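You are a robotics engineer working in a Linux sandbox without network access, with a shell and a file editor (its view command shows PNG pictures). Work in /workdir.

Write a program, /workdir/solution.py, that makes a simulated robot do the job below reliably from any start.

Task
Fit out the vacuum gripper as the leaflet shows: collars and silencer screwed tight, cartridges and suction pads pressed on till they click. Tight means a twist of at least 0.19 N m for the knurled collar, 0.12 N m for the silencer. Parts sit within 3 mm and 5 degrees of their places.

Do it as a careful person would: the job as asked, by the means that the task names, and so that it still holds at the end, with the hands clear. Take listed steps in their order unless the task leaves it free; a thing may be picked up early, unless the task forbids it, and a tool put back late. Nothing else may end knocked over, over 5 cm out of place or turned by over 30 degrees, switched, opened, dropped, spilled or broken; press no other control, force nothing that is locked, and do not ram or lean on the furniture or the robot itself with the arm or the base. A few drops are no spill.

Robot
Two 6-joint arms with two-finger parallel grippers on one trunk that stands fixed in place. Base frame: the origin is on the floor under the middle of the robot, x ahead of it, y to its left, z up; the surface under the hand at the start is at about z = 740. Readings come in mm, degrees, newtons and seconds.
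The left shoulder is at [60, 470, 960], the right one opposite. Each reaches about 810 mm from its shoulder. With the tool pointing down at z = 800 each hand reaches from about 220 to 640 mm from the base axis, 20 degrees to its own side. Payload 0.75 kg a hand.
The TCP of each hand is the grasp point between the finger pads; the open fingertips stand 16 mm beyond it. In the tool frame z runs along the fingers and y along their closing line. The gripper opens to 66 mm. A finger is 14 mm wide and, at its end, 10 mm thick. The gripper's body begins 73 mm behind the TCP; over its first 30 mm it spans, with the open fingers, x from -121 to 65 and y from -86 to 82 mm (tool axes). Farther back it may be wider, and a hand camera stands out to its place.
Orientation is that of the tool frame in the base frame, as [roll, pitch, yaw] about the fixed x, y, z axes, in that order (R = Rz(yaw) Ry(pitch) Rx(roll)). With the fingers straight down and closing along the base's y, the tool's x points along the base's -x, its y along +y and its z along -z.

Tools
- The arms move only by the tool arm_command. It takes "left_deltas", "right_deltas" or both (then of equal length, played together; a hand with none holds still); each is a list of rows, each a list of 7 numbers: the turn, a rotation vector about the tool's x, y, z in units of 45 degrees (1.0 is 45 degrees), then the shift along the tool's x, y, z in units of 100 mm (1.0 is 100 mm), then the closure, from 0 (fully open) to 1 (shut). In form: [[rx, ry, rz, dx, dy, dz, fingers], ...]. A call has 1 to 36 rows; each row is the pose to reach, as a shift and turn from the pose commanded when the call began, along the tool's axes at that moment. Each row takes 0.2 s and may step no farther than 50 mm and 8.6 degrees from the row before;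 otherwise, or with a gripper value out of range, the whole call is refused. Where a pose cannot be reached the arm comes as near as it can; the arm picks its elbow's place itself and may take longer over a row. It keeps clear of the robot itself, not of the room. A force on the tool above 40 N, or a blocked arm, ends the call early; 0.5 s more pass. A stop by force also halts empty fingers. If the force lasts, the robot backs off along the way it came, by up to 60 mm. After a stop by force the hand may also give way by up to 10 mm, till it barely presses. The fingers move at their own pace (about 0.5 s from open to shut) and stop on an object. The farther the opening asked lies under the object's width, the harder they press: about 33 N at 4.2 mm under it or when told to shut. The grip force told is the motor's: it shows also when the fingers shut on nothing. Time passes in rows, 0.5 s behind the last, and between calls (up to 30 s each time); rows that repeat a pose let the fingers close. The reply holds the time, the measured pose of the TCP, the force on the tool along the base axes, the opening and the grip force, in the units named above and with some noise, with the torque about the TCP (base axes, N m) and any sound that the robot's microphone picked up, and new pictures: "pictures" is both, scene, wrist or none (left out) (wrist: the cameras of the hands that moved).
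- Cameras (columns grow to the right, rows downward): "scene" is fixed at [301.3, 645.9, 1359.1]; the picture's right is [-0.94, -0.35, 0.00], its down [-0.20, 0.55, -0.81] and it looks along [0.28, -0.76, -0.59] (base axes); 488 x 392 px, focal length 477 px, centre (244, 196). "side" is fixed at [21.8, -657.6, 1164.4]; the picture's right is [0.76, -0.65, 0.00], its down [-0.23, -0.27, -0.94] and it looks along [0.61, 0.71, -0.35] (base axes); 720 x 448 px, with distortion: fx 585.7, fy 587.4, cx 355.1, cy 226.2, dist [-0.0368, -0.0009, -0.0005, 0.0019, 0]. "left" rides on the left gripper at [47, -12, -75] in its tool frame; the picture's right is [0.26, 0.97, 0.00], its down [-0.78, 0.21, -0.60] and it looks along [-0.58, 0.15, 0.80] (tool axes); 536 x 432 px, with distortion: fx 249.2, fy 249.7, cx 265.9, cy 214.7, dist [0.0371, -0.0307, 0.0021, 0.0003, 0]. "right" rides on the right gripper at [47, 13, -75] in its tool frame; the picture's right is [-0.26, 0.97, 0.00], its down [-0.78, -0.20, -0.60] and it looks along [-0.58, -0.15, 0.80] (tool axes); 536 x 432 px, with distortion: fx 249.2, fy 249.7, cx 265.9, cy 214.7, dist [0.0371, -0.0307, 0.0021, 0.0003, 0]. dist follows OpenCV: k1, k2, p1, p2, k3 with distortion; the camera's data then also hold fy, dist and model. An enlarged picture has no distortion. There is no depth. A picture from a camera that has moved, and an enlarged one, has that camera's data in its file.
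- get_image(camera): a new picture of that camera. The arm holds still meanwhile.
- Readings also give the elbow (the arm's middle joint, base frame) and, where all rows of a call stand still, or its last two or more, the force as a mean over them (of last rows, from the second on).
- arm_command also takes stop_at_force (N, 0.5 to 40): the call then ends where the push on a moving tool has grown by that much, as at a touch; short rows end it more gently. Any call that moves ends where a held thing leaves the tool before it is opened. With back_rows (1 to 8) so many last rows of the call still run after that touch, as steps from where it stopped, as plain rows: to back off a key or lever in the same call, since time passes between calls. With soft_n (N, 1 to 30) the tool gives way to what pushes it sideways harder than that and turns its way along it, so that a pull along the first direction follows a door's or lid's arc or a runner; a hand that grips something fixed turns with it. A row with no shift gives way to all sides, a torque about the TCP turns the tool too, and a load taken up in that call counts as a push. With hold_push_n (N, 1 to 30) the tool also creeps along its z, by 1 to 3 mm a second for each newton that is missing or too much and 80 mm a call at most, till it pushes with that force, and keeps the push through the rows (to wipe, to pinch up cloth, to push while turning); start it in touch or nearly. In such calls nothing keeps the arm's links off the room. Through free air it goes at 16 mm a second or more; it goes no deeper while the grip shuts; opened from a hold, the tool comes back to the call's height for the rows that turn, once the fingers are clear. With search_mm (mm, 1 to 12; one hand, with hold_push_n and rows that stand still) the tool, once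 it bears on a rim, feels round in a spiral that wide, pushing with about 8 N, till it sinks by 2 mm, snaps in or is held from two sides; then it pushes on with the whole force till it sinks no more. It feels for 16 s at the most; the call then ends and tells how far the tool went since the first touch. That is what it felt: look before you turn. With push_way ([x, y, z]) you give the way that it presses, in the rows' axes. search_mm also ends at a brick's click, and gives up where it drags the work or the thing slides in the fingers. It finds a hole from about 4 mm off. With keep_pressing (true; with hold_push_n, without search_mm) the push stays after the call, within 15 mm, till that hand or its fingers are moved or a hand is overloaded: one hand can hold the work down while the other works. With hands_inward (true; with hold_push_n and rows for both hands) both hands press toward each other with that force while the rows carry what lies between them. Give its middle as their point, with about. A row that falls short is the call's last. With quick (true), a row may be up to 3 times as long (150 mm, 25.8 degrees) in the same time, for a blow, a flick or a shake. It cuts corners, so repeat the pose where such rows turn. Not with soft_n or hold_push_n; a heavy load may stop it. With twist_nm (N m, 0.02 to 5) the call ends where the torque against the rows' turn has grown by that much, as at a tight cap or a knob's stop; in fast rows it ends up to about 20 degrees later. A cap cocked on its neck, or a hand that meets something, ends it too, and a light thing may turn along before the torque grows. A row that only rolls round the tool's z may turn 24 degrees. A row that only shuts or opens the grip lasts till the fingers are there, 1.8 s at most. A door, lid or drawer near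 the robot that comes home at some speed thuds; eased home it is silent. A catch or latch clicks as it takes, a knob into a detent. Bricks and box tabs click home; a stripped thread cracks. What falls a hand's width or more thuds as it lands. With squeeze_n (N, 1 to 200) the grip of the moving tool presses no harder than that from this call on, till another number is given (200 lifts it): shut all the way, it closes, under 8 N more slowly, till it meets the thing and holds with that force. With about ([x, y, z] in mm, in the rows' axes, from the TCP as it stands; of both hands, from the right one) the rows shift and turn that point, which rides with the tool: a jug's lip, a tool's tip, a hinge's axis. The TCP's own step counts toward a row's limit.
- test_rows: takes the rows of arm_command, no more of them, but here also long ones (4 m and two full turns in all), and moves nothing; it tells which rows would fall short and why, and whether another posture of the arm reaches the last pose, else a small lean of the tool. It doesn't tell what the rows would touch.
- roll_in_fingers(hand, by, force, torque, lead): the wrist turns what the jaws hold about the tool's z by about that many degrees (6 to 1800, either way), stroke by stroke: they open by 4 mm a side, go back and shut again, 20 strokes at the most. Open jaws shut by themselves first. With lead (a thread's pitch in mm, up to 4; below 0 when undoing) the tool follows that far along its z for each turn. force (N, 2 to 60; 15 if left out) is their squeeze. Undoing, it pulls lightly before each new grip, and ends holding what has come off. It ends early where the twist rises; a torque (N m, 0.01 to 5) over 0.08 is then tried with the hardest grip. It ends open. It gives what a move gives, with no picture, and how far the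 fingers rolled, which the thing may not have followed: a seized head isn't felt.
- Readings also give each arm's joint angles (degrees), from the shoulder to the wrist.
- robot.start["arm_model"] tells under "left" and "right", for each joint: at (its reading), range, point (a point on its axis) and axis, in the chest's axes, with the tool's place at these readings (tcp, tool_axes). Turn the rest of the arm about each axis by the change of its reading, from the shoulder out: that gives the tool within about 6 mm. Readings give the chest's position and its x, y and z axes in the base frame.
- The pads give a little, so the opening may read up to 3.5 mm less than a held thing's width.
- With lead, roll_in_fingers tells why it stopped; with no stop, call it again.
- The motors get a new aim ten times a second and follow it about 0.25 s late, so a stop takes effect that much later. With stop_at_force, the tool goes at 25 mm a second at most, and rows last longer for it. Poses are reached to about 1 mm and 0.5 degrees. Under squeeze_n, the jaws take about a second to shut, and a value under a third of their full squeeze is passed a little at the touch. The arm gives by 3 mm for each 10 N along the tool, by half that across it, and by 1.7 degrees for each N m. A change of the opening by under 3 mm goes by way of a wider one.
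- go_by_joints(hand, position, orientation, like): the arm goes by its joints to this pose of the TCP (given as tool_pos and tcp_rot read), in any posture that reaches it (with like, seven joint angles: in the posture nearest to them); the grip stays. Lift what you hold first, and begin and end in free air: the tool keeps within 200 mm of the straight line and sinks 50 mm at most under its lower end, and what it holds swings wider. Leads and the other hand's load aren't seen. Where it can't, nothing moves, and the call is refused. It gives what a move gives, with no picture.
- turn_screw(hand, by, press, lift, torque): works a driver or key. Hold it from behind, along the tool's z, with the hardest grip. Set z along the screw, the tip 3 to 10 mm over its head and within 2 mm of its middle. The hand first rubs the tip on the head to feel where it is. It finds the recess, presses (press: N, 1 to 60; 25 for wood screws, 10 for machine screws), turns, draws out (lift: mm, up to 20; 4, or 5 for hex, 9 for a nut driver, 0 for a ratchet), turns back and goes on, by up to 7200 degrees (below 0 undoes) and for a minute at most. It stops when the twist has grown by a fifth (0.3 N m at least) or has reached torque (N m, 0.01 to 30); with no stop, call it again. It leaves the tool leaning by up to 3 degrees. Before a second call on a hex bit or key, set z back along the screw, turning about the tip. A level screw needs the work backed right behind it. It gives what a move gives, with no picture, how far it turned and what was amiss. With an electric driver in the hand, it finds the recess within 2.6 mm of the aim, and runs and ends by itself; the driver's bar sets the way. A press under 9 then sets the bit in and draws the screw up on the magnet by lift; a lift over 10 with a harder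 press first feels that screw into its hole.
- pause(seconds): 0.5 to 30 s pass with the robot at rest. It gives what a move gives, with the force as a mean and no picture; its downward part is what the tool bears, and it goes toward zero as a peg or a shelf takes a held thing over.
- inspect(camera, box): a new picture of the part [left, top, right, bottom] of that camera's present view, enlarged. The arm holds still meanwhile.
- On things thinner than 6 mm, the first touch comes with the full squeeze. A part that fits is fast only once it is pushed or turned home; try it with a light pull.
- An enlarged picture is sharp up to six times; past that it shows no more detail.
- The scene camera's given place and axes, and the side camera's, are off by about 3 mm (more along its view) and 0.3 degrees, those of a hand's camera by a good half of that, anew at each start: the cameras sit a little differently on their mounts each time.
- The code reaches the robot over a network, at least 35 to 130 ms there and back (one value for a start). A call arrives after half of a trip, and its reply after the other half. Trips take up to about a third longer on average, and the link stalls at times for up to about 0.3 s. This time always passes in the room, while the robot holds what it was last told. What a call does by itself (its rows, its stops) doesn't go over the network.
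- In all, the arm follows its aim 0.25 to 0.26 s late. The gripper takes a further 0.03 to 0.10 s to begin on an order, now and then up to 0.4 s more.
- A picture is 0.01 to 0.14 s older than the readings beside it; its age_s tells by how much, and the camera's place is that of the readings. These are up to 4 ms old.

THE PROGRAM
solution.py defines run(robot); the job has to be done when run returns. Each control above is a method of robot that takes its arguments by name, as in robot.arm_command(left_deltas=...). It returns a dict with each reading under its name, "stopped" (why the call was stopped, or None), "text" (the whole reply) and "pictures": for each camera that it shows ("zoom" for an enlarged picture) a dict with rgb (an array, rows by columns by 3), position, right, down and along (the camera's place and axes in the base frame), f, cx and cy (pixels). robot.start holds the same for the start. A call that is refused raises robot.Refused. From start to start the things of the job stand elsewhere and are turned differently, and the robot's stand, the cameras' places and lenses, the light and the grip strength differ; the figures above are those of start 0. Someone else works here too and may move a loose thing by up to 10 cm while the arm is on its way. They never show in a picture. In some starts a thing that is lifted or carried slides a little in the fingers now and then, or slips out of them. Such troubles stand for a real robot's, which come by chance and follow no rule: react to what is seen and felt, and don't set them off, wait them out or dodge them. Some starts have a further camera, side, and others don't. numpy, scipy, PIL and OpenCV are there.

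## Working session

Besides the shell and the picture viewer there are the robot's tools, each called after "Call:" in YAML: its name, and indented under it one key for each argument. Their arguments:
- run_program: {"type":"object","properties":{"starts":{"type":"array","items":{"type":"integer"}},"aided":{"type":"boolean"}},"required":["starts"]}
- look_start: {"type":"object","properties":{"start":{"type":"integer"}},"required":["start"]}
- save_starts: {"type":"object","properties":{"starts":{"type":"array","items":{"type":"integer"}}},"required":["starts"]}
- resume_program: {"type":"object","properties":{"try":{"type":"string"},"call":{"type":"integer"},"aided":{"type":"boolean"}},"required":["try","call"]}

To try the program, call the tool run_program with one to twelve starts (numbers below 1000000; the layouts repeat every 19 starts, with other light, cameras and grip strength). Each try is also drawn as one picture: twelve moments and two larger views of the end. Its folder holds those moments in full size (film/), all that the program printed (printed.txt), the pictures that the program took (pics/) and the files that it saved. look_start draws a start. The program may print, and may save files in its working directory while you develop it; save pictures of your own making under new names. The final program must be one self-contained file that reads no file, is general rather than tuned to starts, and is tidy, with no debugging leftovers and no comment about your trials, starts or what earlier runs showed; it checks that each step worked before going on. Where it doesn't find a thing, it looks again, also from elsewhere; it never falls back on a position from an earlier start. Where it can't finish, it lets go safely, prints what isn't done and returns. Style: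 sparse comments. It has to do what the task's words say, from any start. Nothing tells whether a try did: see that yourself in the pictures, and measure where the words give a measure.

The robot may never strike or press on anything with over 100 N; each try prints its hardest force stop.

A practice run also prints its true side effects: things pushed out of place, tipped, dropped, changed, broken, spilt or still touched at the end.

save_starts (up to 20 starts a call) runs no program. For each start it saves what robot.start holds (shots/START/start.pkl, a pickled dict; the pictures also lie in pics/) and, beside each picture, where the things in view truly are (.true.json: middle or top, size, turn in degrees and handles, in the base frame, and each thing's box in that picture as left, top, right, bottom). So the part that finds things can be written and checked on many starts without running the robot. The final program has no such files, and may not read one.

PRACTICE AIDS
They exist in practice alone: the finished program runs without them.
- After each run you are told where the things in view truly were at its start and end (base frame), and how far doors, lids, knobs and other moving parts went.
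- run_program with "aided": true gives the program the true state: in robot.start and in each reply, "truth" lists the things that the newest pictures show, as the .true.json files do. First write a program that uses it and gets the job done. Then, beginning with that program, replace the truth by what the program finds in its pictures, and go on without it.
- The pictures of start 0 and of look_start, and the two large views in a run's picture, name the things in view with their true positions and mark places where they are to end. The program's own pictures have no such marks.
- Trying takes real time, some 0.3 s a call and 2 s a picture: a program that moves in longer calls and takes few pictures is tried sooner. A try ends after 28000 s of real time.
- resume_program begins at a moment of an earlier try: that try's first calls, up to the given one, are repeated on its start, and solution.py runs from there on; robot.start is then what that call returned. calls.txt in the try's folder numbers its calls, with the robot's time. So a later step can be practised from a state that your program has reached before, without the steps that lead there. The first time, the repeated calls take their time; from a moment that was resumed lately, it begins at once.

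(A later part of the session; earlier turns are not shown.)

```bash
cd /workdir && cat src/j_job.py && cat dev.py
```

```text
# ---------------------------------------------------------------- the job

RELAY_COST = 36.0


class Seat:
    """A place on the fixture, and the part that is in it."""

    def __init__(self, bench, kind, at):
        self.bench, self.kind, self.at = bench, kind, at
        self.part, self.home, self.done, self.looks = None, False, False, 0

    def point(self, height):
        return apply(self.bench.frame.pose, (*self.at, TOP + height))

    def goal(self, spot=None):
        """Where a part's foot is to go, and how far it has to come straight down."""
        spec = PARTS[self.kind]
        return (self.point(spec.rest), spec.mouth - spec.rest + 14) if spot is None else (spot, 14)


class Job:
    def __init__(self, robot):
        self.robot, self.bench = robot, Bench(robot)
        self.hands = [Hand(robot, side, self.bench) for side in ("left", "right")]
        self.seats = [Seat(self.bench, kind, at) for kind, at in LEAFLET]
        self.load = None

    def alone(self, hand):
        """Gets the other hand out of the way."""
        self.hands[hand is self.hands[0]].park()
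        return hand

    def nearest(self, point):
        return min(self.hands, key=lambda hand: np.linalg.norm(hand.shoulder - point))

    def prepare(self):
        for hand in self.hands:
            hand.travel(hand.rest)
        self.bench.survey()
        for hand in self.hands:
            self.bench.calibrate(hand)
        for hand in self.hands[::-1]:
            self.alone(hand)
            for back, turn, tilt in ((40, 25, 20), (15, -15, 12)):
                middle = apply(self.bench.frame.pose, (0, 0, 190))
                R = lean(bearing(hand, middle) + turn * DEG, tilt * DEG)
                hand.travel(pinch_pose(middle + back * unit((hand.shoulder - middle) * [1, 1, 0]), R))
                self.bench.look(hand)

    def route(self, seat):
        """The next carry towards filling the seat: hand, part, and the spot where it is handed on, if it is."""
        bench, (end, rise) = self.bench, seat.goal()
        parts = [t for t in bench.things if t.kind == seat.kind and t.base is not bench.frame]
        parts = [t for t in parts if t.base is None] or parts
        if not parts:
            raise Trouble("no %s is to be found" % seat.kind)
        best = (np.inf, None, None, None)
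        for hand in self.hands:
            for part in parts:
                cost, A, _ = carry_plan(bench, hand, part, part.pose[:3, 3], end, rise, best[0])
                if A is not None:
                    best = (cost, hand, part, None)
        if best[0] > RELAY_COST:
            taker = self.nearest(end)
            giver, part = min(((h, t) for h in self.hands for t in parts),
                              key=lambda pair: np.linalg.norm(pair[0].shoulder - pair[1].pose[:3, 3]))
            spots = sorted(clear_spots(bench, part, PARTS[seat.kind].width / 2 + 16),
                           key=lambda p: max(np.linalg.norm(h.shoulder - p) for h in (giver, taker)))
            for spot in spots[:12]:
                cost, A, _ = carry_plan(bench, taker, part, spot, end, rise, best[0] - RELAY_COST + 15)
                if A is not None:
                    more, A, _ = carry_plan(bench, giver, part, part.pose[:3, 3], spot, 14)
                    best = min(best, (RELAY_COST + 0.5 * (cost + more), giver, part, spot), key=first)
        if best[1] is None:
            raise Trouble("no way to bring a %s" % seat.kind)
        return best[1:]

    def grasp(self, hand, part, end, rise, height=None):
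        """Has the hand pinch the part so that it can take it to end. Gives the pose to end in."""
        spec = PARTS[part.kind]
        self.alone(hand).gape(part)
        for looked in (False, True):
            _, A, B = carry_plan(self.bench, hand, part, part.pose[:3, 3], end, rise)
            if A is None:
                raise Trouble("the %s is out of reach" % part.kind)
            if not looked:
                hand.travel(A, spec.height - spec.pinch + 45)
                hand.see(part)
        hand.pinch(part, A, height or spec.pinch)
        return B

    def fetch(self, seat):
        hand, part, spot = self.route(seat)
        self.load = hand, spot, self.grasp(hand, part, *seat.goal(spot))
        hand.lift(22)

    def deliver(self, seat):
        hand, spot, T = self.load
        if not hand.grips(hand.held):
            raise Trouble("the %s has left the fingers" % seat.kind)
        if spot is None:
            hand.insert(seat, T)
            hand.press(seat)
            self.check(seat, hand, hand.clicked)
        else:
            hand.set_down(spot, T)

    def set_right(self, seat):
        """Grips a fitted part anew, to press it farther or to take its lean out."""
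        spec, part, end = PARTS[seat.kind], seat.part, seat.part.pose[:3, 3]
        hand = min(self.hands, key=lambda hand: carry_plan(self.bench, hand, part, end, end, 14)[0])
        T = self.grasp(hand, part, end, 14, spec.height - 7 if seat.home else None)
        self.load, seat.part = (hand, None, T), None
        if seat.home:
            hand.straighten(seat)
        else:
            hand.press(seat)
        self.check(seat, hand, seat.home or hand.clicked)

    def tighten(self, seat):
        point = apply(seat.part.pose, UP * PARTS[seat.kind].turn_at)
        cost, hand = min(((screw_plan(self.bench, h, seat.part, point)[0], h) for h in self.hands), key=first)
        if not np.isfinite(cost):
            raise Trouble("the %s is out of reach" % seat.kind)
        self.check(seat, hand, self.alone(hand).screw(seat.part))

    def check(self, seat, hand, felt):
        """Judges a step by the click or twist that was felt, and by how the part is seen to sit."""
        spec, part = PARTS[seat.kind], seat.part
        seat.home = felt
        if not hand.gauge(part):
            self.bench.lose(part)
            raise Trouble("the %s is not seen in its place" % seat.kind)
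        high = part.place[2, 3] - TOP - spec.home
        seat.home = high < (3.5 if felt else 2) and (felt or not spec.pitch)
        seat.done = seat.home and slant(part.place) < 2.5 + 0.3 * seat.looks
        seat.looks += 1

    def views(self, point):
        """Pictures to look for a stray in, from the scene camera and then from the hands."""
        around = [point + 230 * rot(UP * a * DEG)[0] for a in range(0, 360, 60)]
        for p in [point] + around:
            yield self.bench.close_up(p), p, 160, ()
        for p in [point] + around[::2] + around[1::2]:
            p = (p + point) / 2
            hand = self.alone(self.nearest(p))
            hand.closure = 0.0
            hand.travel(pinch_pose(p * [1, 1, 0] + UP * (TRAVEL + 15), lean(bearing(hand, p), 0)))
            view = hand.picture()
            self.bench.look(hand, view)
            view.pose = hand.pose @ hand.mount
            yield view, p, 90, finger_screens(hand)

    def search(self, part, seat):
        """Finds a part again: on a pin or in a hole, or wherever it has come to lie."""
        bench, spec = self.bench, PARTS[part.kind]
        places = [(b, flat(x, y, 0, z)) for b in bench.boards for kind, x, y, z in STOCK[b.kind] if kind == part.kind]
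        if part.kind == seat.kind:
            places.append((bench.frame, flat(*seat.at, 0, TOP + spec.rest)))
        for view, centre, span, fingers in self.views(part.pose[:3, 3] * [1, 1, 0] + UP * TABLE):
            found = [(score, pose, None) for score, pose in bench.sightings(view, part, centre, span, fingers)]
            for base, place in places:
                if not bench.taken(view, apply(base.pose @ place, UP * spec.height / 2)):
                    score, pose = bench.match(view, part, base.pose @ place, np.eye(6)[:, :3] * 3, fingers)
                    off = pose[2, 3] - TABLE - place[2, 3] if base is bench.frame else 0
                    found.append((score + 0.08, raised(place, off), base))
            score, place, base = max(found, key=first, default=(0, None, None))
            if score > 0.55:
                bench.put(part, place, base)
                if base is bench.frame:
                    seat.part = part
                return

    def recover(self, seat):
        """Backs off, and finds out where things are now."""
        for hand in self.hands:
            hand.withdraw()
        if self.bench.lost:
            for hand in self.hands:
                hand.park()
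            self.bench.follow_boards()
            while self.bench.lost:
                part = self.bench.lost.pop()
                if part is seat.part:
                    seat.part = None
                self.search(part, seat)

    def step(self, seat):
        spec = PARTS[seat.kind]
        if any(hand.held for hand in self.hands):
            self.deliver(seat)
        elif not seat.part:
            self.fetch(seat)
        elif spec.pitch:
            self.tighten(seat)
        else:
            self.set_right(seat)

    def fill(self, seat):
        mishaps, upset = 0, False
        for _ in range(20):
            try:
                if upset:
                    self.recover(seat)
                    upset = False
                self.step(seat)
            except (Trouble, self.robot.Refused) as why:
                self.report(why)
                mishaps, upset = mishaps + 1, True
            if seat.done or mishaps > 7:
                break

    def report(self, why):
        print("trying again:", why)

import pickle, time, sys, traceback, os
np.set_printoptions(precision=1, suppress=True, linewidth=220)
LOG, EXTRA = [], []
class Spy:
    def __init__(self, robot, n=0):
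        self.r, self.n, self.start, self.Refused, self.truth, self.t = robot, n, robot.start, robot.Refused, None, 0
    def __getattr__(self, name):
        if name.startswith('__'): raise AttributeError(name)
        f = getattr(self.r, name)
        def call(**k):
            r = f(**k); self.n += 1; self.t = r.get('t', self.t)
            if r.get("truth"): self.truth = r["truth"]
            LOG.append((self.n, name, k, {a: b for a, b in r.items() if a not in ("pictures", "text")}))
            if 'search_mm' in k: P('SEEK',r['text'][-200:].replace('\n',' | '))
            if r.get('heard') or (r.get('stopped') and 'torque grew' not in r['stopped']): P('!!', r.get('heard'), r.get('stopped'))
            return r
        return call
SPY=[None]
def P(*a): print('#%d t%.0f'%(SPY[0].n,SPY[0].t),*a,flush=True)
def draw(fit, name):
    im = cv2.resize((255 * (fit.view.rgb / 255.) ** .75).astype(np.uint8), None, fx=1.5, fy=1.5, interpolation=cv2.INTER_CUBIC)
    for f in (fit, getattr(fit, "also", None)):
        if f is not None and len(f.hits):
            for u, h in zip(f.flow()[0], f.hits):
                cv2.circle(im, tuple(np.round(((u + .5) * 1.5 - .5) * 16).astype(int)), 12, (0, 255, 0) if h > .4 else (255, 0, 255), -1, cv2.LINE_AA, 4)
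    cv2.imwrite(name + ".jpg", im[..., ::-1], [cv2.IMWRITE_JPEG_QUALITY, 80])
def truths():
    t=SPY[0].truth or []; return [x for x in (t['things'] if isinstance(t,dict) else t) if 'centre' in x and 'tilt' in x]
def nearest_truth(p):
    th=[t for t in truths() if 'board' not in t['name']]
    if not th: return ''
    t=min(th,key=lambda t:np.linalg.norm(t['centre']-p)); return 'true %s %s d%s yaw %s tilt %s'%(t['name'][:8],t['centre'],t['centre']-p,t['yaw'],t['tilt'])
def wrap(cls,name,before=None,after=None):
    f=getattr(cls,name)
    def g(self,*a,**k):
        b=before(self,*a,**k) if before else None
        r=f(self,*a,**k)
        if after: after(self,r,b,*a,**k)
        return r
    setattr(cls,name,g)
def tilt_of(T): return np.arccos(-T[2,2])/DEG
def _look(s,r,b,arm,*a,**k):
    d=gap(arm.true(b[1])[0],b[0]); tip=arm.at(PINCH); near=sorted(r,key=lambda t:np.linalg.norm(t.pose[:3,3]-tip))[:1]
    P(' look %.2f n%d'%(s.fit.score,len(s.fit.hits)),d[:3],d[3:]/DEG,' '.join('%s %.2f'%(t.kind,r[t]) for t in near+[t for t in r if t.base is None and t not in near]))
    if not arm.held: draw(s.fit,'f%04d'%SPY[0].n)
wrap(Bench,'look',lambda s,arm,*a,**k:(arm.pose,arm.q.copy()),_look)
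def _grip(s,r,b,arm,*a):
    e=gap(arm.hold@frame(None,UP*PARTS[arm.held.kind].pinch),b@frame(None,UP*PARTS[arm.held.kind].pinch))
    P('  grip %.2f n%d'%(s.fit.also.score,len(s.fit.also.hits)),e[:3],e[3:5]/DEG,'o',arm.opening,nearest_truth(arm.at(apply(arm.hold,UP*PARTS[arm.held.kind].height/2)))); draw(s.fit,'f%04d'%SPY[0].n)
wrap(Bench,'look_at_grip',lambda s,arm,*a:arm.hold.copy(),_grip)
wrap(Bench,'calibrate',None,lambda s,r,b,arm:P('mount %.2f'%r.score,arm.mount[:3,3]))
wrap(Hand,'pinch',lambda s,part,T,h:P('PICK',s.side,part.kind,part.pose[:3,3],'tilt %.0f'%tilt_of(T)),lambda s,r,b,part,T,h:P('  held o',s.opening,apply(s.hold,UP*h)-PINCH))
wrap(Hand,'lower',lambda s,*a,**k:SPY[0].n,lambda s,r,b,p,g,*a,**k:SPY[0].n>b and P('  lower %d calls'%(SPY[0].n-b),g-s.at(p),'F',s.push))
wrap(Hand,'sink',lambda s,*a,**k:SPY[0].n,lambda s,r,b,g,*a,**k:P('  sink %d calls'%(SPY[0].n-b),s.at(s.foot)-g,'F',s.push))
wrap(Hand,'insert',lambda s,seat,T:P('INSERT',seat.kind,seat.at,'tilt %.0f'%tilt_of(T)))
wrap(Hand,'set_down',lambda s,foot,T:P('SET',foot,'tilt %.0f'%tilt_of(T)))
wrap(Hand,'screw',lambda s,*a:P('SCREW',s.side),lambda s,r,b,*a:P('screwed',r,'tilt %.0f'%tilt_of(s.pose)))
wrap(Arm,'roll',lambda s,*a,**k:(s.rolled,s.opening),lambda s,r,b,to,pace,*k:k and P('  roll %.0f..%.0f'%(b[0],s.rolled),k,'STOP' if r else '','tw %.2f'%s.twist,'o',b[1],s.opening,'F',s.push))
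wrap(Job,'route',lambda s,*a:time.process_time(),lambda s,r,b,*a:P('route %.1fs'%(time.process_time()-b),r[0].side,r[2]))
wrap(Bench,'gauge',None,lambda s,r,b,arm,part:(P('  gauge %.2f n%d'%(s.fit.also.score,len(s.fit.also.hits)),'z%.1f'%(part.place[2,3]-TOP),'lean',part.pose[:2,2]/DEG,'home',PARTS[part.kind].home,nearest_truth(apply(part.pose,UP*PARTS[part.kind].height/2))),draw(s.fit,'f%04d'%SPY[0].n)))
wrap(Hand,'entered',None,lambda s,r,b,seat:P('  entered',r,s.at(s.foot)-seat.point(PARTS[seat.kind].mouth)))
wrap(Hand,'lift',lambda s,h:(SPY[0].n,s.at(PINCH)),lambda s,r,b,h:P('  lift %d calls'%(SPY[0].n-b[0]),s.at(PINCH)-b[1],'o',s.opening))
def _rep(s,why):
    P('TROUBLE',why,[f.name for f in traceback.extract_tb(sys.exc_info()[2]) if f.name!='g'][2:])
Job.report=_rep
wrap(Job,'search',lambda s,part,seat:P('SEARCH',part.kind,part.pose[:3,3]),lambda s,r,b,part,seat:P('  found' if part in s.bench.things else '  NOT found',part.pose[:3,3],part.pose[:3,2],part.base and part.base.kind,[(t['centre'],t['tilt']) for t in truths() if part.kind.split()[0] in t['name']]))
wrap(Bench,'sightings',None,lambda s,r,b,*a:P('  sightings',[(round(sc,2),T[:3,3].round().tolist(),round(T[2,2])) for sc,T in sorted(r,key=first)[::-1][:4]]))
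wrap(Bench,'follow_boards',lambda s:[b.pose for b in s.boards],lambda s,r,old:P('boards moved',[gap(b.pose,o)[[0,1,5]]*[1,1,57] for b,o in zip(s.boards,old)]))
def run(robot):
    EXTRA.append({k:v for k,v in robot.start.items() if k!='pictures'})
    out=sys.stdout; sys.stdout=open('out.txt','w'); SPY[0]=Spy(robot)
    try: main(SPY[0])
    except Exception: traceback.print_exc(file=sys.stdout); print(traceback.format_exc()[-200:],file=out)
    finally:
        pickle.dump((robot.start.get('arm_model'),LOG,[],EXTRA),open('log.pkl','wb')); sys.stdout.flush(); sys.stdout=out
```

Call:
run_program:
  starts: [0,1,3,4,7,8,10,11,12,13,15,16]
  aided: true

```text
start 0: the program ran to its end; ended at 1831 s after 1165 calls; force stops 0; side effects: none; picture: runs/019_start0/film.png
truly, at the start (base frame, mm): spacer sleeve middle [654.0, 229.0, 765.0], turned 86.0 degrees; spacer sleeve middle [649.0, 169.0, 765.0], turned 86.0 degrees; spacer sleeve middle [598.0, 233.0, 765.0], turned 86.0 degrees; spacer sleeve middle [594.0, 173.0, 765.0], turned 86.0 degrees; knurled collar middle [542.0, 237.0, 760.0], turned 86.0 degrees; large suction pad middle [536.0, -201.0, 772.0], turned 79.0 degrees; knurled collar middle [538.0, 177.0, 760.0], turned 86.0 degrees; large suction pad middle [450.0, -257.0, 772.0], turned 79.0 degrees; knurled collar middle [486.0, 241.0, 760.0], turned 86.0 degrees; small suction pad middle [522.0, -272.0, 772.0], turned 79.0 degrees; knurled collar middle [482.0, 181.0, 760.0], turned 86.0 degrees; small suction pad middle [464.0, -186.0, 772.0], turned 79.0 degrees; silencer middle [612.0, -253.0, 784.0], turned 79.0 degrees; ejector cartridge middle [621.0, -206.0, 771.0], turned 79.0 degrees; filter cartridge middle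 [602.0, -300.0, 768.0], turned 79.0 degrees; pad board middle [533.0, -237.0, 753.0], turned -101.0 degrees
truly, at the end (base frame, mm): spacer sleeve middle [560.0, -68.0, 815.0], turned 59.0 degrees; spacer sleeve middle [460.0, -68.0, 815.0], turned 70.0 degrees; spacer sleeve middle [560.0, 108.0, 815.0], turned 74.0 degrees; spacer sleeve middle [460.0, 108.0, 815.0], turned 98.0 degrees; knurled collar middle [560.0, -68.0, 832.0], turned 17.0 degrees; large suction pad middle [460.0, 108.0, 858.0], turned 140.0 degrees; knurled collar middle [460.0, -68.0, 832.0], turned 60.0 degrees; large suction pad middle [560.0, 108.0, 858.0], turned 164.0 degrees; knurled collar middle [460.0, 108.0, 832.0], turned 60.0 degrees; small suction pad middle [460.0, -68.0, 858.0], turned 102.0 degrees; knurled collar middle [560.0, 108.0, 832.0], turned 66.0 degrees; small suction pad middle [560.0, -68.0, 858.0], turned 81.0 degrees; silencer middle [510.0, 20.0, 822.0], turned 105.0 degrees; ejector cartridge middle [510.0, 64.0, 809.0], turned 123.0 degrees; filter cartridge middle [510.0, -24.0, 806.0], turned 105.0 degrees; brown mailer front wall middle [405.0, -670.0, 741.0], turned to 0.0 degrees (shut 90.0, open 0.0)
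truly, parts that move: brown mailer front wall turns from 90 (shut) to 0 (open) degrees: 0 at the start, 0 to 0 on the way, 0 at the end

start 1: the program ran to its end; ended at 1683 s after 1114 calls; force stops 0; side effects: none; picture: runs/019_start1/film.png
truly, at the start (base frame, mm): spacer sleeve middle [592.0, 151.0, 765.0], turned 58.0 degrees; spacer sleeve middle [560.0, 100.0, 765.0], turned 58.0 degrees; spacer sleeve middle [544.0, 180.0, 765.0], turned 58.0 degrees; spacer sleeve middle [512.0, 129.0, 765.0], turned 58.0 degrees; knurled collar middle [497.0, 210.0, 760.0], turned 58.0 degrees; large suction pad middle [494.0, -101.0, 772.0], turned 100.0 degrees; knurled collar middle [465.0, 159.0, 760.0], turned 58.0 degrees; large suction pad middle [434.0, -185.0, 772.0], turned 100.0 degrees; knurled collar middle [449.0, 240.0, 760.0], turned 58.0 degrees; small suction pad middle [507.0, -172.0, 772.0], turned 100.0 degrees; knurled collar middle [417.0, 189.0, 760.0], turned 58.0 degrees; small suction pad middle [421.0, -114.0, 772.0], turned 100.0 degrees; silencer middle [583.0, -122.0, 784.0], turned 100.0 degrees; ejector cartridge middle [575.0, -75.0, 771.0], turned 100.0 degrees; filter cartridge middle [591.0, -169.0, 768.0], turned 100.0 degrees; pad board middle [504.0, -136.0, 753.0], turned -80.0 degrees
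truly, at the end (base frame, mm): spacer sleeve middle [460.0, -69.0, 815.0], turned 35.0 degrees; spacer sleeve middle [360.0, -68.0, 815.0], turned 33.0 degrees; spacer sleeve middle [460.0, 108.0, 815.0], turned 26.0 degrees; spacer sleeve middle [360.0, 108.0, 815.0], turned -28.0 degrees; knurled collar middle [360.0, 108.0, 832.0], turned 27.0 degrees; large suction pad middle [360.0, 109.0, 858.0], turned 85.0 degrees; knurled collar middle [360.0, -68.0, 832.0], turned 23.0 degrees; large suction pad middle [460.0, 108.0, 858.0], turned 146.0 degrees; knurled collar middle [460.0, 108.0, 832.0], turned 36.0 degrees; small suction pad middle [460.0, -68.0, 858.0], turned 112.0 degrees; knurled collar middle [460.0, -68.0, 832.0], turned 51.0 degrees; small suction pad middle [360.0, -68.0, 858.0], turned 68.0 degrees; silencer middle [410.0, 20.0, 822.0], turned 129.0 degrees; ejector cartridge middle [410.0, 65.0, 810.0], turned 142.0 degrees; filter cartridge middle [410.0, -24.0, 807.0], turned 122.0 degrees; brown mailer front wall middle [305.0, -670.0, 741.0], turned to 0.0 degrees (shut 90.0, open 0.0)
truly, parts that move: brown mailer front wall turns from 90 (shut) to 0 (open) degrees: 0 at the start, 0 to 0 on the way, 0 at the end

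start 3: the program ran to its end; ended at 1818 s after 1103 calls; force stops 0; side effects: none; picture: runs/019_start3/film.png
truly, at the start (base frame, mm): spacer sleeve middle [584.0, 284.0, 765.0], turned 89.0 degrees; spacer sleeve middle [583.0, 224.0, 765.0], turned 89.0 degrees; spacer sleeve middle [528.0, 284.0, 765.0], turned 89.0 degrees; spacer sleeve middle [527.0, 224.0, 765.0], turned 89.0 degrees; knurled collar middle [472.0, 285.0, 760.0], turned 89.0 degrees; large suction pad middle [607.0, -165.0, 772.0], turned 59.0 degrees; knurled collar middle [471.0, 225.0, 760.0], turned 89.0 degrees; large suction pad middle [506.0, -189.0, 772.0], turned 59.0 degrees; knurled collar middle [416.0, 285.0, 760.0], turned 89.0 degrees; small suction pad middle [569.0, -227.0, 772.0], turned 59.0 degrees; knurled collar middle [415.0, 225.0, 760.0], turned 89.0 degrees; small suction pad middle [543.0, -127.0, 772.0], turned 59.0 degrees; silencer middle [660.0, -239.0, 784.0], turned 59.0 degrees; ejector cartridge middle [685.0, -198.0, 771.0], turned 59.0 degrees; filter cartridge middle [635.0, -280.0, 768.0], turned 59.0 degrees; brown mailer front wall middle [406.0, -670.0, 741.0], turned to 0.0 degrees (shut 90.0, open 0.0)
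truly, at the end (base frame, mm): spacer sleeve middle [560.0, -68.0, 815.0], turned 76.0 degrees; spacer sleeve middle [460.0, -68.0, 815.0], turned 57.0 degrees; spacer sleeve middle [460.0, 108.0, 815.0], turned 71.0 degrees; spacer sleeve middle [560.0, 108.0, 815.0], turned 78.0 degrees; knurled collar middle [560.0, -68.0, 832.0], turned 5.0 degrees; large suction pad middle [460.0, 109.0, 858.0], turned 75.0 degrees; knurled collar middle [460.0, -68.0, 832.0], turned -9.0 degrees; large suction pad middle [560.0, 108.0, 858.0], turned 158.0 degrees; knurled collar middle [460.0, 108.0, 832.0], turned 61.0 degrees; small suction pad middle [560.0, -68.0, 858.0], turned 73.0 degrees; knurled collar middle [560.0, 108.0, 832.0], turned 74.0 degrees; small suction pad middle [460.0, -68.0, 858.0], turned 44.0 degrees; silencer middle [510.0, 20.0, 822.0], turned 85.0 degrees; ejector cartridge middle [511.0, 64.0, 809.0], turned 102.0 degrees; filter cartridge middle [510.0, -24.0, 806.0], turned 84.0 degrees; brown mailer front wall middle [406.0, -670.0, 741.0], turned to 0.0 degrees (shut 90.0, open 0.0)
truly, parts that move: brown mailer front wall turns from 90 (shut) to 0 (open) degrees: 0 at the start, 0 to 0 on the way, 0 at the end

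start 4: the program ran to its end; ended at 1581 s after 994 calls; force stops 0; side effects: none; picture: runs/019_start4/film.png
truly, at the start (base frame, mm): spacer sleeve middle [460.0, 163.0, 765.0], turned 94.0 degrees; spacer sleeve middle [464.0, 103.0, 765.0], turned 94.0 degrees; spacer sleeve middle [405.0, 159.0, 765.0], turned 94.0 degrees; spacer sleeve middle [409.0, 99.0, 765.0], turned 94.0 degrees; knurled collar middle [349.0, 155.0, 760.0], turned 94.0 degrees; large suction pad middle [435.0, -283.0, 772.0], turned 80.0 degrees; knurled collar middle [353.0, 95.0, 760.0], turned 94.0 degrees; large suction pad middle [350.0, -340.0, 772.0], turned 80.0 degrees; knurled collar middle [293.0, 151.0, 760.0], turned 94.0 degrees; small suction pad middle [423.0, -353.0, 772.0], turned 80.0 degrees; knurled collar middle [297.0, 91.0, 760.0], turned 94.0 degrees; small suction pad middle [362.0, -270.0, 772.0], turned 80.0 degrees; silencer middle [512.0, -333.0, 784.0], turned 80.0 degrees; ejector cartridge middle [520.0, -286.0, 771.0], turned 80.0 degrees; filter cartridge middle [503.0, -380.0, 768.0], turned 80.0 degrees; sleeve board middle [379.0, 127.0, 750.0], turned -86.0 degrees
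truly, at the end (base frame, mm): spacer sleeve middle [460.0, -168.0, 815.0], turned 15.0 degrees; spacer sleeve middle [360.0, -168.0, 815.0], turned 19.0 degrees; spacer sleeve middle [360.0, 8.0, 815.0], turned 79.0 degrees; spacer sleeve middle [460.0, 8.0, 815.0], turned 96.0 degrees; knurled collar middle [360.0, -168.0, 832.0], turned 42.0 degrees; large suction pad middle [360.0, 8.0, 858.0], turned 112.0 degrees; knurled collar middle [460.0, -168.0, 832.0], turned 43.0 degrees; large suction pad middle [460.0, 7.0, 859.0], turned 104.0 degrees; knurled collar middle [360.0, 8.0, 832.0], turned 49.0 degrees; small suction pad middle [360.0, -168.0, 858.0], turned 109.0 degrees; knurled collar middle [460.0, 8.0, 832.0], turned 82.0 degrees; small suction pad middle [460.0, -168.0, 858.0], turned 85.0 degrees; silencer middle [410.0, -80.0, 822.0], turned 118.0 degrees; ejector cartridge middle [411.0, -35.0, 810.0], turned 109.0 degrees; filter cartridge middle [410.0, -124.0, 806.0], turned 140.0 degrees; brown mailer left front ear middle [307.0, -665.0, 741.0], turned to -0.0 degrees (shut 90.0, open 0.0)
truly, parts that move: brown mailer left front ear turns from 90 (shut) to 0 (open) degrees: -0 at the start, -0 to -0 on the way, -0 at the end

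start 7: the program ran to its end; ended at 1531 s after 963 calls; force stops 0; side effects: none; picture: runs/019_start7/film.png
truly, at the start (base frame, mm): spacer sleeve middle [515.0, 130.0, 765.0], turned 61.0 degrees; spacer sleeve middle [486.0, 78.0, 765.0], turned 61.0 degrees; spacer sleeve middle [466.0, 157.0, 765.0], turned 61.0 degrees; spacer sleeve middle [437.0, 105.0, 765.0], turned 61.0 degrees; knurled collar middle [417.0, 184.0, 760.0], turned 61.0 degrees; large suction pad middle [429.0, -185.0, 772.0], turned 107.0 degrees; knurled collar middle [388.0, 132.0, 760.0], turned 61.0 degrees; large suction pad middle [379.0, -276.0, 772.0], turned 107.0 degrees; knurled collar middle [368.0, 212.0, 760.0], turned 61.0 degrees; small suction pad middle [450.0, -254.0, 772.0], turned 107.0 degrees; knurled collar middle [339.0, 159.0, 760.0], turned 61.0 degrees; small suction pad middle [358.0, -207.0, 772.0], turned 107.0 degrees; silencer middle [519.0, -195.0, 784.0], turned 107.0 degrees; ejector cartridge middle [505.0, -149.0, 771.0], turned 107.0 degrees; filter cartridge middle [534.0, -241.0, 768.0], turned 107.0 degrees; sleeve board middle [427.0, 145.0, 750.0], turned -119.0 degrees
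truly, at the end (base frame, mm): spacer sleeve middle [310.0, 58.0, 815.0], turned 39.0 degrees; spacer sleeve middle [310.0, -118.0, 815.0], turned 94.0 degrees; spacer sleeve middle [410.0, 58.0, 815.0], turned 50.0 degrees; spacer sleeve middle [410.0, -118.0, 815.0], turned 26.0 degrees; knurled collar middle [310.0, -118.0, 832.0], turned 23.0 degrees; large suction pad middle [310.0, 59.0, 858.0], turned 109.0 degrees; knurled collar middle [410.0, -118.0, 832.0], turned 12.0 degrees; large suction pad middle [411.0, 58.0, 858.0], turned 136.0 degrees; knurled collar middle [310.0, 58.0, 832.0], turned 33.0 degrees; small suction pad middle [410.0, -118.0, 858.0], turned 124.0 degrees; knurled collar middle [410.0, 58.0, 832.0], turned 51.0 degrees; small suction pad middle [310.0, -117.0, 858.0], turned 132.0 degrees; silencer middle [360.0, -30.0, 822.0], turned 138.0 degrees; ejector cartridge middle [360.0, 14.0, 809.0], turned 137.0 degrees; filter cartridge middle [360.0, -74.0, 806.0], turned 145.0 degrees; brown mailer front wall middle [256.0, -720.0, 741.0], turned to 0.0 degrees (shut 90.0, open 0.0)
truly, parts that move: brown mailer front wall turns from 90 (shut) to 0 (open) degrees: 0 at the start, 0 to 0 on the way, 0 at the end

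start 8: the program ran to its end; ended at 1806 s after 1097 calls; force stops 0; side effects: none; picture: runs/019_start8/film.png
truly, at the start (base frame, mm): spacer sleeve middle [635.0, 248.0, 765.0], turned 76.0 degrees; spacer sleeve middle [620.0, 190.0, 765.0], turned 76.0 degrees; spacer sleeve middle [580.0, 262.0, 765.0], turned 76.0 degrees; spacer sleeve middle [566.0, 204.0, 765.0], turned 76.0 degrees; knurled collar middle [526.0, 275.0, 760.0], turned 76.0 degrees; large suction pad middle [477.0, -196.0, 772.0], turned 116.0 degrees; knurled collar middle [511.0, 217.0, 760.0], turned 76.0 degrees; large suction pad middle [442.0, -293.0, 772.0], turned 116.0 degrees; knurled collar middle [472.0, 289.0, 760.0], turned 76.0 degrees; small suction pad middle [509.0, -261.0, 772.0], turned 116.0 degrees; knurled collar middle [457.0, 231.0, 760.0], turned 76.0 degrees; small suction pad middle [411.0, -228.0, 772.0], turned 116.0 degrees; silencer middle [569.0, -192.0, 784.0], turned 116.0 degrees; ejector cartridge middle [548.0, -148.0, 771.0], turned 116.0 degrees; filter cartridge middle [590.0, -235.0, 768.0], turned 116.0 degrees; sleeve board middle [546.0, 239.0, 750.0], turned -104.0 degrees
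truly, at the end (base frame, mm): spacer sleeve middle [560.0, -68.0, 815.0], turned 44.0 degrees; spacer sleeve middle [459.0, -68.0, 815.0], turned 69.0 degrees; spacer sleeve middle [460.0, 108.0, 815.0], turned 75.0 degrees; spacer sleeve middle [560.0, 108.0, 815.0], turned 72.0 degrees; knurled collar middle [560.0, -68.0, 832.0], turned 3.0 degrees; large suction pad middle [460.0, 108.0, 858.0], turned 138.0 degrees; knurled collar middle [460.0, -68.0, 832.0], turned 47.0 degrees; large suction pad middle [560.0, 108.0, 858.0], turned -136.0 degrees; knurled collar middle [460.0, 108.0, 832.0], turned 48.0 degrees; small suction pad middle [460.0, -68.0, 858.0], turned 151.0 degrees; knurled collar middle [560.0, 108.0, 832.0], turned 45.0 degrees; small suction pad middle [560.0, -68.0, 858.0], turned 120.0 degrees; silencer middle [510.0, 20.0, 824.0], turned -77.0 degrees; ejector cartridge middle [510.0, 64.0, 809.0], turned 175.0 degrees; filter cartridge middle [510.0, -24.0, 806.0], turned 138.0 degrees; brown mailer front wall middle [405.0, -670.0, 741.0], turned to 0.0 degrees (shut 90.0, open 0.0)
truly, parts that move: brown mailer front wall turns from 90 (shut) to 0 (open) degrees: 0 at the start, 0 to 0 on the way, 0 at the end

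start 10: the program ran to its end; ended at 1778 s after 1041 calls; force stops 0; side effects: none; picture: runs/019_start10/film.png
truly, at the start (base frame, mm): spacer sleeve middle [675.0, 238.0, 765.0], turned 70.0 degrees; spacer sleeve middle [654.0, 182.0, 765.0], turned 70.0 degrees; spacer sleeve middle [623.0, 257.0, 765.0], turned 70.0 degrees; spacer sleeve middle [602.0, 201.0, 765.0], turned 70.0 degrees; knurled collar middle [570.0, 277.0, 760.0], turned 70.0 degrees; large suction pad middle [521.0, -210.0, 772.0], turned 92.0 degrees; knurled collar middle [549.0, 221.0, 760.0], turned 70.0 degrees; large suction pad middle [449.0, -284.0, 772.0], turned 92.0 degrees; knurled collar middle [518.0, 296.0, 760.0], turned 70.0 degrees; small suction pad middle [523.0, -282.0, 772.0], turned 92.0 degrees; knurled collar middle [497.0, 240.0, 760.0], turned 70.0 degrees; small suction pad middle [447.0, -212.0, 772.0], turned 92.0 degrees; silencer middle [606.0, -243.0, 784.0], turned 92.0 degrees; ejector cartridge middle [604.0, -195.0, 771.0], turned 92.0 degrees; filter cartridge middle [607.0, -291.0, 768.0], turned 92.0 degrees; brown mailer front wall middle [405.0, -670.0, 741.0], turned to 0.0 degrees (shut 90.0, open 0.0)
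truly, at the end (base frame, mm): spacer sleeve middle [560.0, -68.0, 815.0], turned 36.0 degrees; spacer sleeve middle [460.0, -68.0, 815.0], turned 42.0 degrees; spacer sleeve middle [560.0, 108.0, 815.0], turned 55.0 degrees; spacer sleeve middle [460.0, 108.0, 815.0], turned 67.0 degrees; knurled collar middle [560.0, -68.0, 832.0], turned 103.0 degrees; large suction pad middle [460.0, 108.0, 860.0], turned 128.0 degrees; knurled collar middle [460.0, -68.0, 832.0], turned 2.0 degrees; large suction pad middle [560.0, 108.0, 858.0], turned 179.0 degrees; knurled collar middle [460.0, 108.0, 832.0], turned 24.0 degrees; small suction pad middle [460.0, -68.0, 858.0], turned 114.0 degrees; knurled collar middle [560.0, 108.0, 832.0], turned 51.0 degrees; small suction pad middle [560.0, -68.0, 858.0], turned 97.0 degrees; silencer middle [510.0, 20.0, 822.0], turned -11.0 degrees; ejector cartridge middle [511.0, 64.0, 809.0], turned 139.0 degrees; filter cartridge middle [510.0, -24.0, 806.0], turned 120.0 degrees; brown mailer front wall middle [405.0, -670.0, 741.0], turned to 0.0 degrees (shut 90.0, open 0.0)
truly, parts that move: brown mailer front wall turns from 90 (shut) to 0 (open) degrees: 0 at the start, 0 to 0 on the way, 0 at the end

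start 11: the program ran to its end; ended at 1812 s after 1027 calls; force stops 4, the hardest at 46 N; side effects: none; picture: runs/019_start11/film.png
truly, at the start (base frame, mm): spacer sleeve middle [594.0, 179.0, 765.0], turned 58.0 degrees; spacer sleeve middle [563.0, 128.0, 765.0], turned 58.0 degrees; spacer sleeve middle [547.0, 208.0, 765.0], turned 58.0 degrees; spacer sleeve middle [515.0, 157.0, 765.0], turned 58.0 degrees; knurled collar middle [499.0, 238.0, 760.0], turned 58.0 degrees; large suction pad middle [525.0, -129.0, 772.0], turned 79.0 degrees; knurled collar middle [468.0, 187.0, 760.0], turned 58.0 degrees; large suction pad middle [439.0, -186.0, 772.0], turned 79.0 degrees; knurled collar middle [451.0, 267.0, 760.0], turned 58.0 degrees; small suction pad middle [512.0, -200.0, 772.0], turned 79.0 degrees; knurled collar middle [420.0, 216.0, 760.0], turned 58.0 degrees; small suction pad middle [453.0, -115.0, 772.0], turned 79.0 degrees; silencer middle [601.0, -180.0, 784.0], turned 79.0 degrees; ejector cartridge middle [610.0, -133.0, 771.0], turned 79.0 degrees; filter cartridge middle [592.0, -227.0, 768.0], turned 79.0 degrees; pad board middle [523.0, -165.0, 753.0], turned -101.0 degrees
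truly, at the end (base frame, mm): spacer sleeve middle [460.0, -68.0, 815.0], turned 37.0 degrees; spacer sleeve middle [562.0, 128.0, 765.0], turned 58.0 degrees; spacer sleeve middle [560.0, 108.0, 815.0], turned 50.0 degrees; spacer sleeve middle [460.0, 108.0, 815.0], turned 114.0 degrees; knurled collar middle [498.0, 238.0, 760.0], turned 58.0 degrees; large suction pad middle [460.0, 108.0, 858.0], turned 76.0 degrees; knurled collar middle [460.0, -68.0, 832.0], turned 28.0 degrees; large suction pad middle [560.0, 108.0, 858.0], turned 175.0 degrees; knurled collar middle [460.0, 108.0, 832.0], turned 32.0 degrees; small suction pad middle [460.0, -68.0, 858.0], turned 94.0 degrees; knurled collar middle [560.0, 108.0, 832.0], turned 47.0 degrees; small suction pad middle [451.0, -117.0, 772.0], turned 79.0 degrees; silencer middle [570.0, -20.0, 750.0], turned -179.0 degrees; ejector cartridge middle [510.0, 64.0, 809.0], turned 99.0 degrees; filter cartridge middle [510.0, -24.0, 806.0], turned 101.0 degrees; brown mailer front wall middle [405.0, -670.0, 741.0], turned to 0.0 degrees (shut 90.0, open 0.0)
truly, parts that move: brown mailer front wall turns from 90 (shut) to 0 (open) degrees: 0 at the start, 0 to 0 on the way, 0 at the end

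start 12: the program ran to its end; ended at 1785 s after 1191 calls; force stops 0; side effects: none; picture: runs/019_start12/film.png
truly, at the start (base frame, mm): spacer sleeve middle [546.0, 281.0, 765.0], turned 69.0 degrees; spacer sleeve middle [525.0, 225.0, 765.0], turned 69.0 degrees; spacer sleeve middle [493.0, 301.0, 765.0], turned 69.0 degrees; spacer sleeve middle [472.0, 244.0, 765.0], turned 69.0 degrees; knurled collar middle [441.0, 320.0, 760.0], turned 69.0 degrees; large suction pad middle [514.0, -95.0, 772.0], turned 67.0 degrees; knurled collar middle [420.0, 264.0, 760.0], turned 69.0 degrees; large suction pad middle [418.0, -133.0, 772.0], turned 67.0 degrees; knurled collar middle [388.0, 340.0, 760.0], turned 69.0 degrees; small suction pad middle [486.0, -162.0, 772.0], turned 67.0 degrees; knurled collar middle [367.0, 284.0, 760.0], turned 69.0 degrees; small suction pad middle [445.0, -67.0, 772.0], turned 67.0 degrees; silencer middle [577.0, -161.0, 784.0], turned 67.0 degrees; ejector cartridge middle [596.0, -116.0, 771.0], turned 67.0 degrees; filter cartridge middle [559.0, -205.0, 768.0], turned 67.0 degrees; sleeve board middle [457.0, 282.0, 750.0], turned -111.0 degrees
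truly, at the end (base frame, mm): spacer sleeve middle [360.0, 208.0, 815.0], turned 49.0 degrees; spacer sleeve middle [460.0, 208.0, 815.0], turned 65.0 degrees; spacer sleeve middle [460.0, 32.0, 815.0], turned 61.0 degrees; spacer sleeve middle [360.0, 33.0, 815.0], turned 97.0 degrees; knurled collar middle [360.0, 208.0, 832.0], turned 40.0 degrees; large suction pad middle [360.0, 208.0, 858.0], turned 126.0 degrees; knurled collar middle [360.0, 32.0, 832.0], turned 76.0 degrees; large suction pad middle [460.0, 208.0, 858.0], turned 130.0 degrees; knurled collar middle [460.0, 208.0, 832.0], turned 46.0 degrees; small suction pad middle [360.0, 32.0, 858.0], turned 90.0 degrees; knurled collar middle [460.0, 32.0, 832.0], turned 27.0 degrees; small suction pad middle [460.0, 31.0, 858.0], turned 73.0 degrees; silencer middle [410.0, 120.0, 822.0], turned 88.0 degrees; ejector cartridge middle [410.0, 164.0, 809.0], turned 106.0 degrees; filter cartridge middle [410.0, 76.0, 806.0], turned 97.0 degrees; brown mailer right front ear middle [307.0, -675.0, 741.0], turned to -0.0 degrees (shut 90.0, open 0.0)
truly, parts that move: brown mailer right front ear turns from 90 (shut) to 0 (open) degrees: -0 at the start, -0 to -0 on the way, -0 at the end

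start 13: the program ran to its end; ended at 2073 s after 1266 calls; force stops 0; side effects: none; picture: runs/019_start13/film.png
truly, at the start (base frame, mm): spacer sleeve middle [599.0, 285.0, 765.0], turned 120.0 degrees; spacer sleeve middle [629.0, 233.0, 765.0], turned 120.0 degrees; spacer sleeve middle [550.0, 257.0, 765.0], turned 120.0 degrees; spacer sleeve middle [580.0, 205.0, 765.0], turned 120.0 degrees; knurled collar middle [502.0, 229.0, 760.0], turned 120.0 degrees; large suction pad middle [561.0, -194.0, 772.0], turned 110.0 degrees; knurled collar middle [532.0, 177.0, 760.0], turned 120.0 degrees; large suction pad middle [516.0, -287.0, 772.0], turned 110.0 degrees; knurled collar middle [453.0, 201.0, 760.0], turned 120.0 degrees; small suction pad middle [586.0, -262.0, 772.0], turned 110.0 degrees; knurled collar middle [483.0, 149.0, 760.0], turned 120.0 degrees; small suction pad middle [492.0, -219.0, 772.0], turned 110.0 degrees; silencer middle [653.0, -200.0, 784.0], turned 110.0 degrees; ejector cartridge middle [636.0, -154.0, 771.0], turned 110.0 degrees; filter cartridge middle [669.0, -245.0, 768.0], turned 110.0 degrees; sleeve board middle [541.0, 217.0, 750.0], turned -60.0 degrees
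truly, at the end (base frame, mm): spacer sleeve middle [560.0, -68.0, 815.0], turned 43.0 degrees; spacer sleeve middle [460.0, -68.0, 815.0], turned 103.0 degrees; spacer sleeve middle [460.0, 108.0, 815.0], turned 102.0 degrees; spacer sleeve middle [559.0, 108.0, 815.0], turned 121.0 degrees; knurled collar middle [460.0, 108.0, 832.0], turned 105.0 degrees; large suction pad middle [460.0, 108.0, 858.0], turned 136.0 degrees; knurled collar middle [460.0, -68.0, 832.0], turned 97.0 degrees; large suction pad middle [560.0, 108.0, 858.0], turned 123.0 degrees; knurled collar middle [560.0, 108.0, 832.0], turned 112.0 degrees; small suction pad middle [460.0, -68.0, 858.0], turned 134.0 degrees; knurled collar middle [560.0, -68.0, 832.0], turned 127.0 degrees; small suction pad middle [561.0, -67.0, 858.0], turned 119.0 degrees; silencer middle [417.0, -19.0, 750.0], turned -83.0 degrees; ejector cartridge middle [510.0, 64.0, 809.0], turned 131.0 degrees; filter cartridge middle [510.0, -24.0, 806.0], turned 159.0 degrees; brown mailer front wall middle [406.0, -670.0, 741.0], turned to 0.0 degrees (shut 90.0, open 0.0)
truly, parts that move: brown mailer front wall turns from 90 (shut) to 0 (open) degrees: 0 at the start, 0 to 0 on the way, 0 at the end

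start 15: the program ran to its end; ended at 1769 s after 1222 calls; force stops 0; side effects: none; picture: runs/019_start15/film.png
truly, at the start (base frame, mm): spacer sleeve middle [455.0, 96.0, 765.0], turned 92.0 degrees; spacer sleeve middle [457.0, 36.0, 765.0], turned 92.0 degrees; spacer sleeve middle [399.0, 94.0, 765.0], turned 92.0 degrees; spacer sleeve middle [401.0, 34.0, 765.0], turned 92.0 degrees; knurled collar middle [343.0, 92.0, 760.0], turned 92.0 degrees; large suction pad middle [417.0, -293.0, 772.0], turned 112.0 degrees; knurled collar middle [345.0, 32.0, 760.0], turned 92.0 degrees; large suction pad middle [376.0, -388.0, 772.0], turned 112.0 degrees; knurled collar middle [287.0, 90.0, 760.0], turned 92.0 degrees; small suction pad middle [445.0, -360.0, 772.0], turned 112.0 degrees; knurled collar middle [289.0, 30.0, 760.0], turned 92.0 degrees; small suction pad middle [349.0, -321.0, 772.0], turned 112.0 degrees; silencer middle [509.0, -295.0, 784.0], turned 112.0 degrees; ejector cartridge middle [491.0, -250.0, 771.0], turned 112.0 degrees; filter cartridge middle [527.0, -339.0, 768.0], turned 112.0 degrees; sleeve board middle [372.0, 63.0, 750.0], turned -88.0 degrees
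truly, at the end (base frame, mm): spacer sleeve middle [310.0, -217.0, 815.0], turned 61.0 degrees; spacer sleeve middle [410.0, -218.0, 815.0], turned 85.0 degrees; spacer sleeve middle [310.0, -41.0, 815.0], turned 78.0 degrees; spacer sleeve middle [410.0, -42.0, 815.0], turned 85.0 degrees; knurled collar middle [310.0, -218.0, 832.0], turned 43.0 degrees; large suction pad middle [310.0, -42.0, 858.0], turned 120.0 degrees; knurled collar middle [352.0, 34.0, 766.0], turned 121.0 degrees; large suction pad middle [410.0, -41.0, 858.0], turned 149.0 degrees; knurled collar middle [310.0, -42.0, 832.0], turned 67.0 degrees; small suction pad middle [442.0, -361.0, 772.0], turned 112.0 degrees; knurled collar middle [410.0, -42.0, 832.0], turned 64.0 degrees; small suction pad middle [310.0, -217.0, 858.0], turned 130.0 degrees; silencer middle [360.0, -130.0, 822.0], turned 125.0 degrees; ejector cartridge middle [361.0, -85.0, 810.0], turned 132.0 degrees; filter cartridge middle [360.0, -174.0, 806.0], turned 154.0 degrees; brown mailer left front ear middle [257.0, -715.0, 741.0], turned to -0.0 degrees (shut 90.0, open 0.0)
truly, parts that move: brown mailer left front ear turns from 90 (shut) to 0 (open) degrees: -0 at the start, -0 to -0 on the way, -0 at the end

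start 16: the program ran to its end; ended at 2146 s after 1411 calls; force stops 0; side effects: none; picture: runs/019_start16/film.png
truly, at the start (base frame, mm): spacer sleeve middle [582.0, 257.0, 765.0], turned 69.0 degrees; spacer sleeve middle [560.0, 201.0, 765.0], turned 69.0 degrees; spacer sleeve middle [529.0, 277.0, 765.0], turned 69.0 degrees; spacer sleeve middle [508.0, 221.0, 765.0], turned 69.0 degrees; knurled collar middle [477.0, 297.0, 760.0], turned 69.0 degrees; large suction pad middle [526.0, -101.0, 772.0], turned 62.0 degrees; knurled collar middle [455.0, 241.0, 760.0], turned 69.0 degrees; large suction pad middle [427.0, -130.0, 772.0], turned 62.0 degrees; knurled collar middle [425.0, 318.0, 760.0], turned 69.0 degrees; small suction pad middle [492.0, -165.0, 772.0], turned 62.0 degrees; knurled collar middle [403.0, 262.0, 760.0], turned 69.0 degrees; small suction pad middle [460.0, -66.0, 772.0], turned 62.0 degrees; silencer middle [584.0, -172.0, 784.0], turned 62.0 degrees; ejector cartridge middle [606.0, -129.0, 771.0], turned 62.0 degrees; filter cartridge middle [561.0, -214.0, 768.0], turned 62.0 degrees; brown mailer right front ear middle [357.0, -725.0, 741.0], turned to -0.0 degrees (shut 90.0, open 0.0)
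truly, at the end (base frame, mm): spacer sleeve middle [410.0, 158.0, 815.0], turned 48.0 degrees; spacer sleeve middle [410.0, -18.0, 815.0], turned 100.0 degrees; spacer sleeve middle [510.0, 158.0, 815.0], turned 56.0 degrees; spacer sleeve middle [510.0, -17.0, 815.0], turned 63.0 degrees; knurled collar middle [410.0, -18.0, 832.0], turned 25.0 degrees; large suction pad middle [410.0, 158.0, 858.0], turned 126.0 degrees; knurled collar middle [510.0, -18.0, 832.0], turned 41.0 degrees; large suction pad middle [510.0, 158.0, 859.0], turned 150.0 degrees; knurled collar middle [410.0, 158.0, 832.0], turned 38.0 degrees; small suction pad middle [510.0, -18.0, 858.0], turned 72.0 degrees; knurled collar middle [510.0, 158.0, 832.0], turned 40.0 degrees; small suction pad middle [410.0, -18.0, 858.0], turned 28.0 degrees; silencer middle [460.0, 70.0, 822.0], turned 86.0 degrees; ejector cartridge middle [460.0, 114.0, 809.0], turned 69.0 degrees; filter cartridge middle [460.0, 26.0, 806.0], turned 86.0 degrees; brown mailer right front ear middle [357.0, -725.0, 741.0], turned to -0.0 degrees (shut 90.0, open 0.0)
truly, parts that move: brown mailer right front ear turns from 90 (shut) to 0 (open) degrees: -0 at the start, -0 to -0 on the way, -0 at the end; brown mailer front wall turns from 90 (shut) to 0 (open) degrees: 0 at the start, 0 to 0 on the way, 0 at the end
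```

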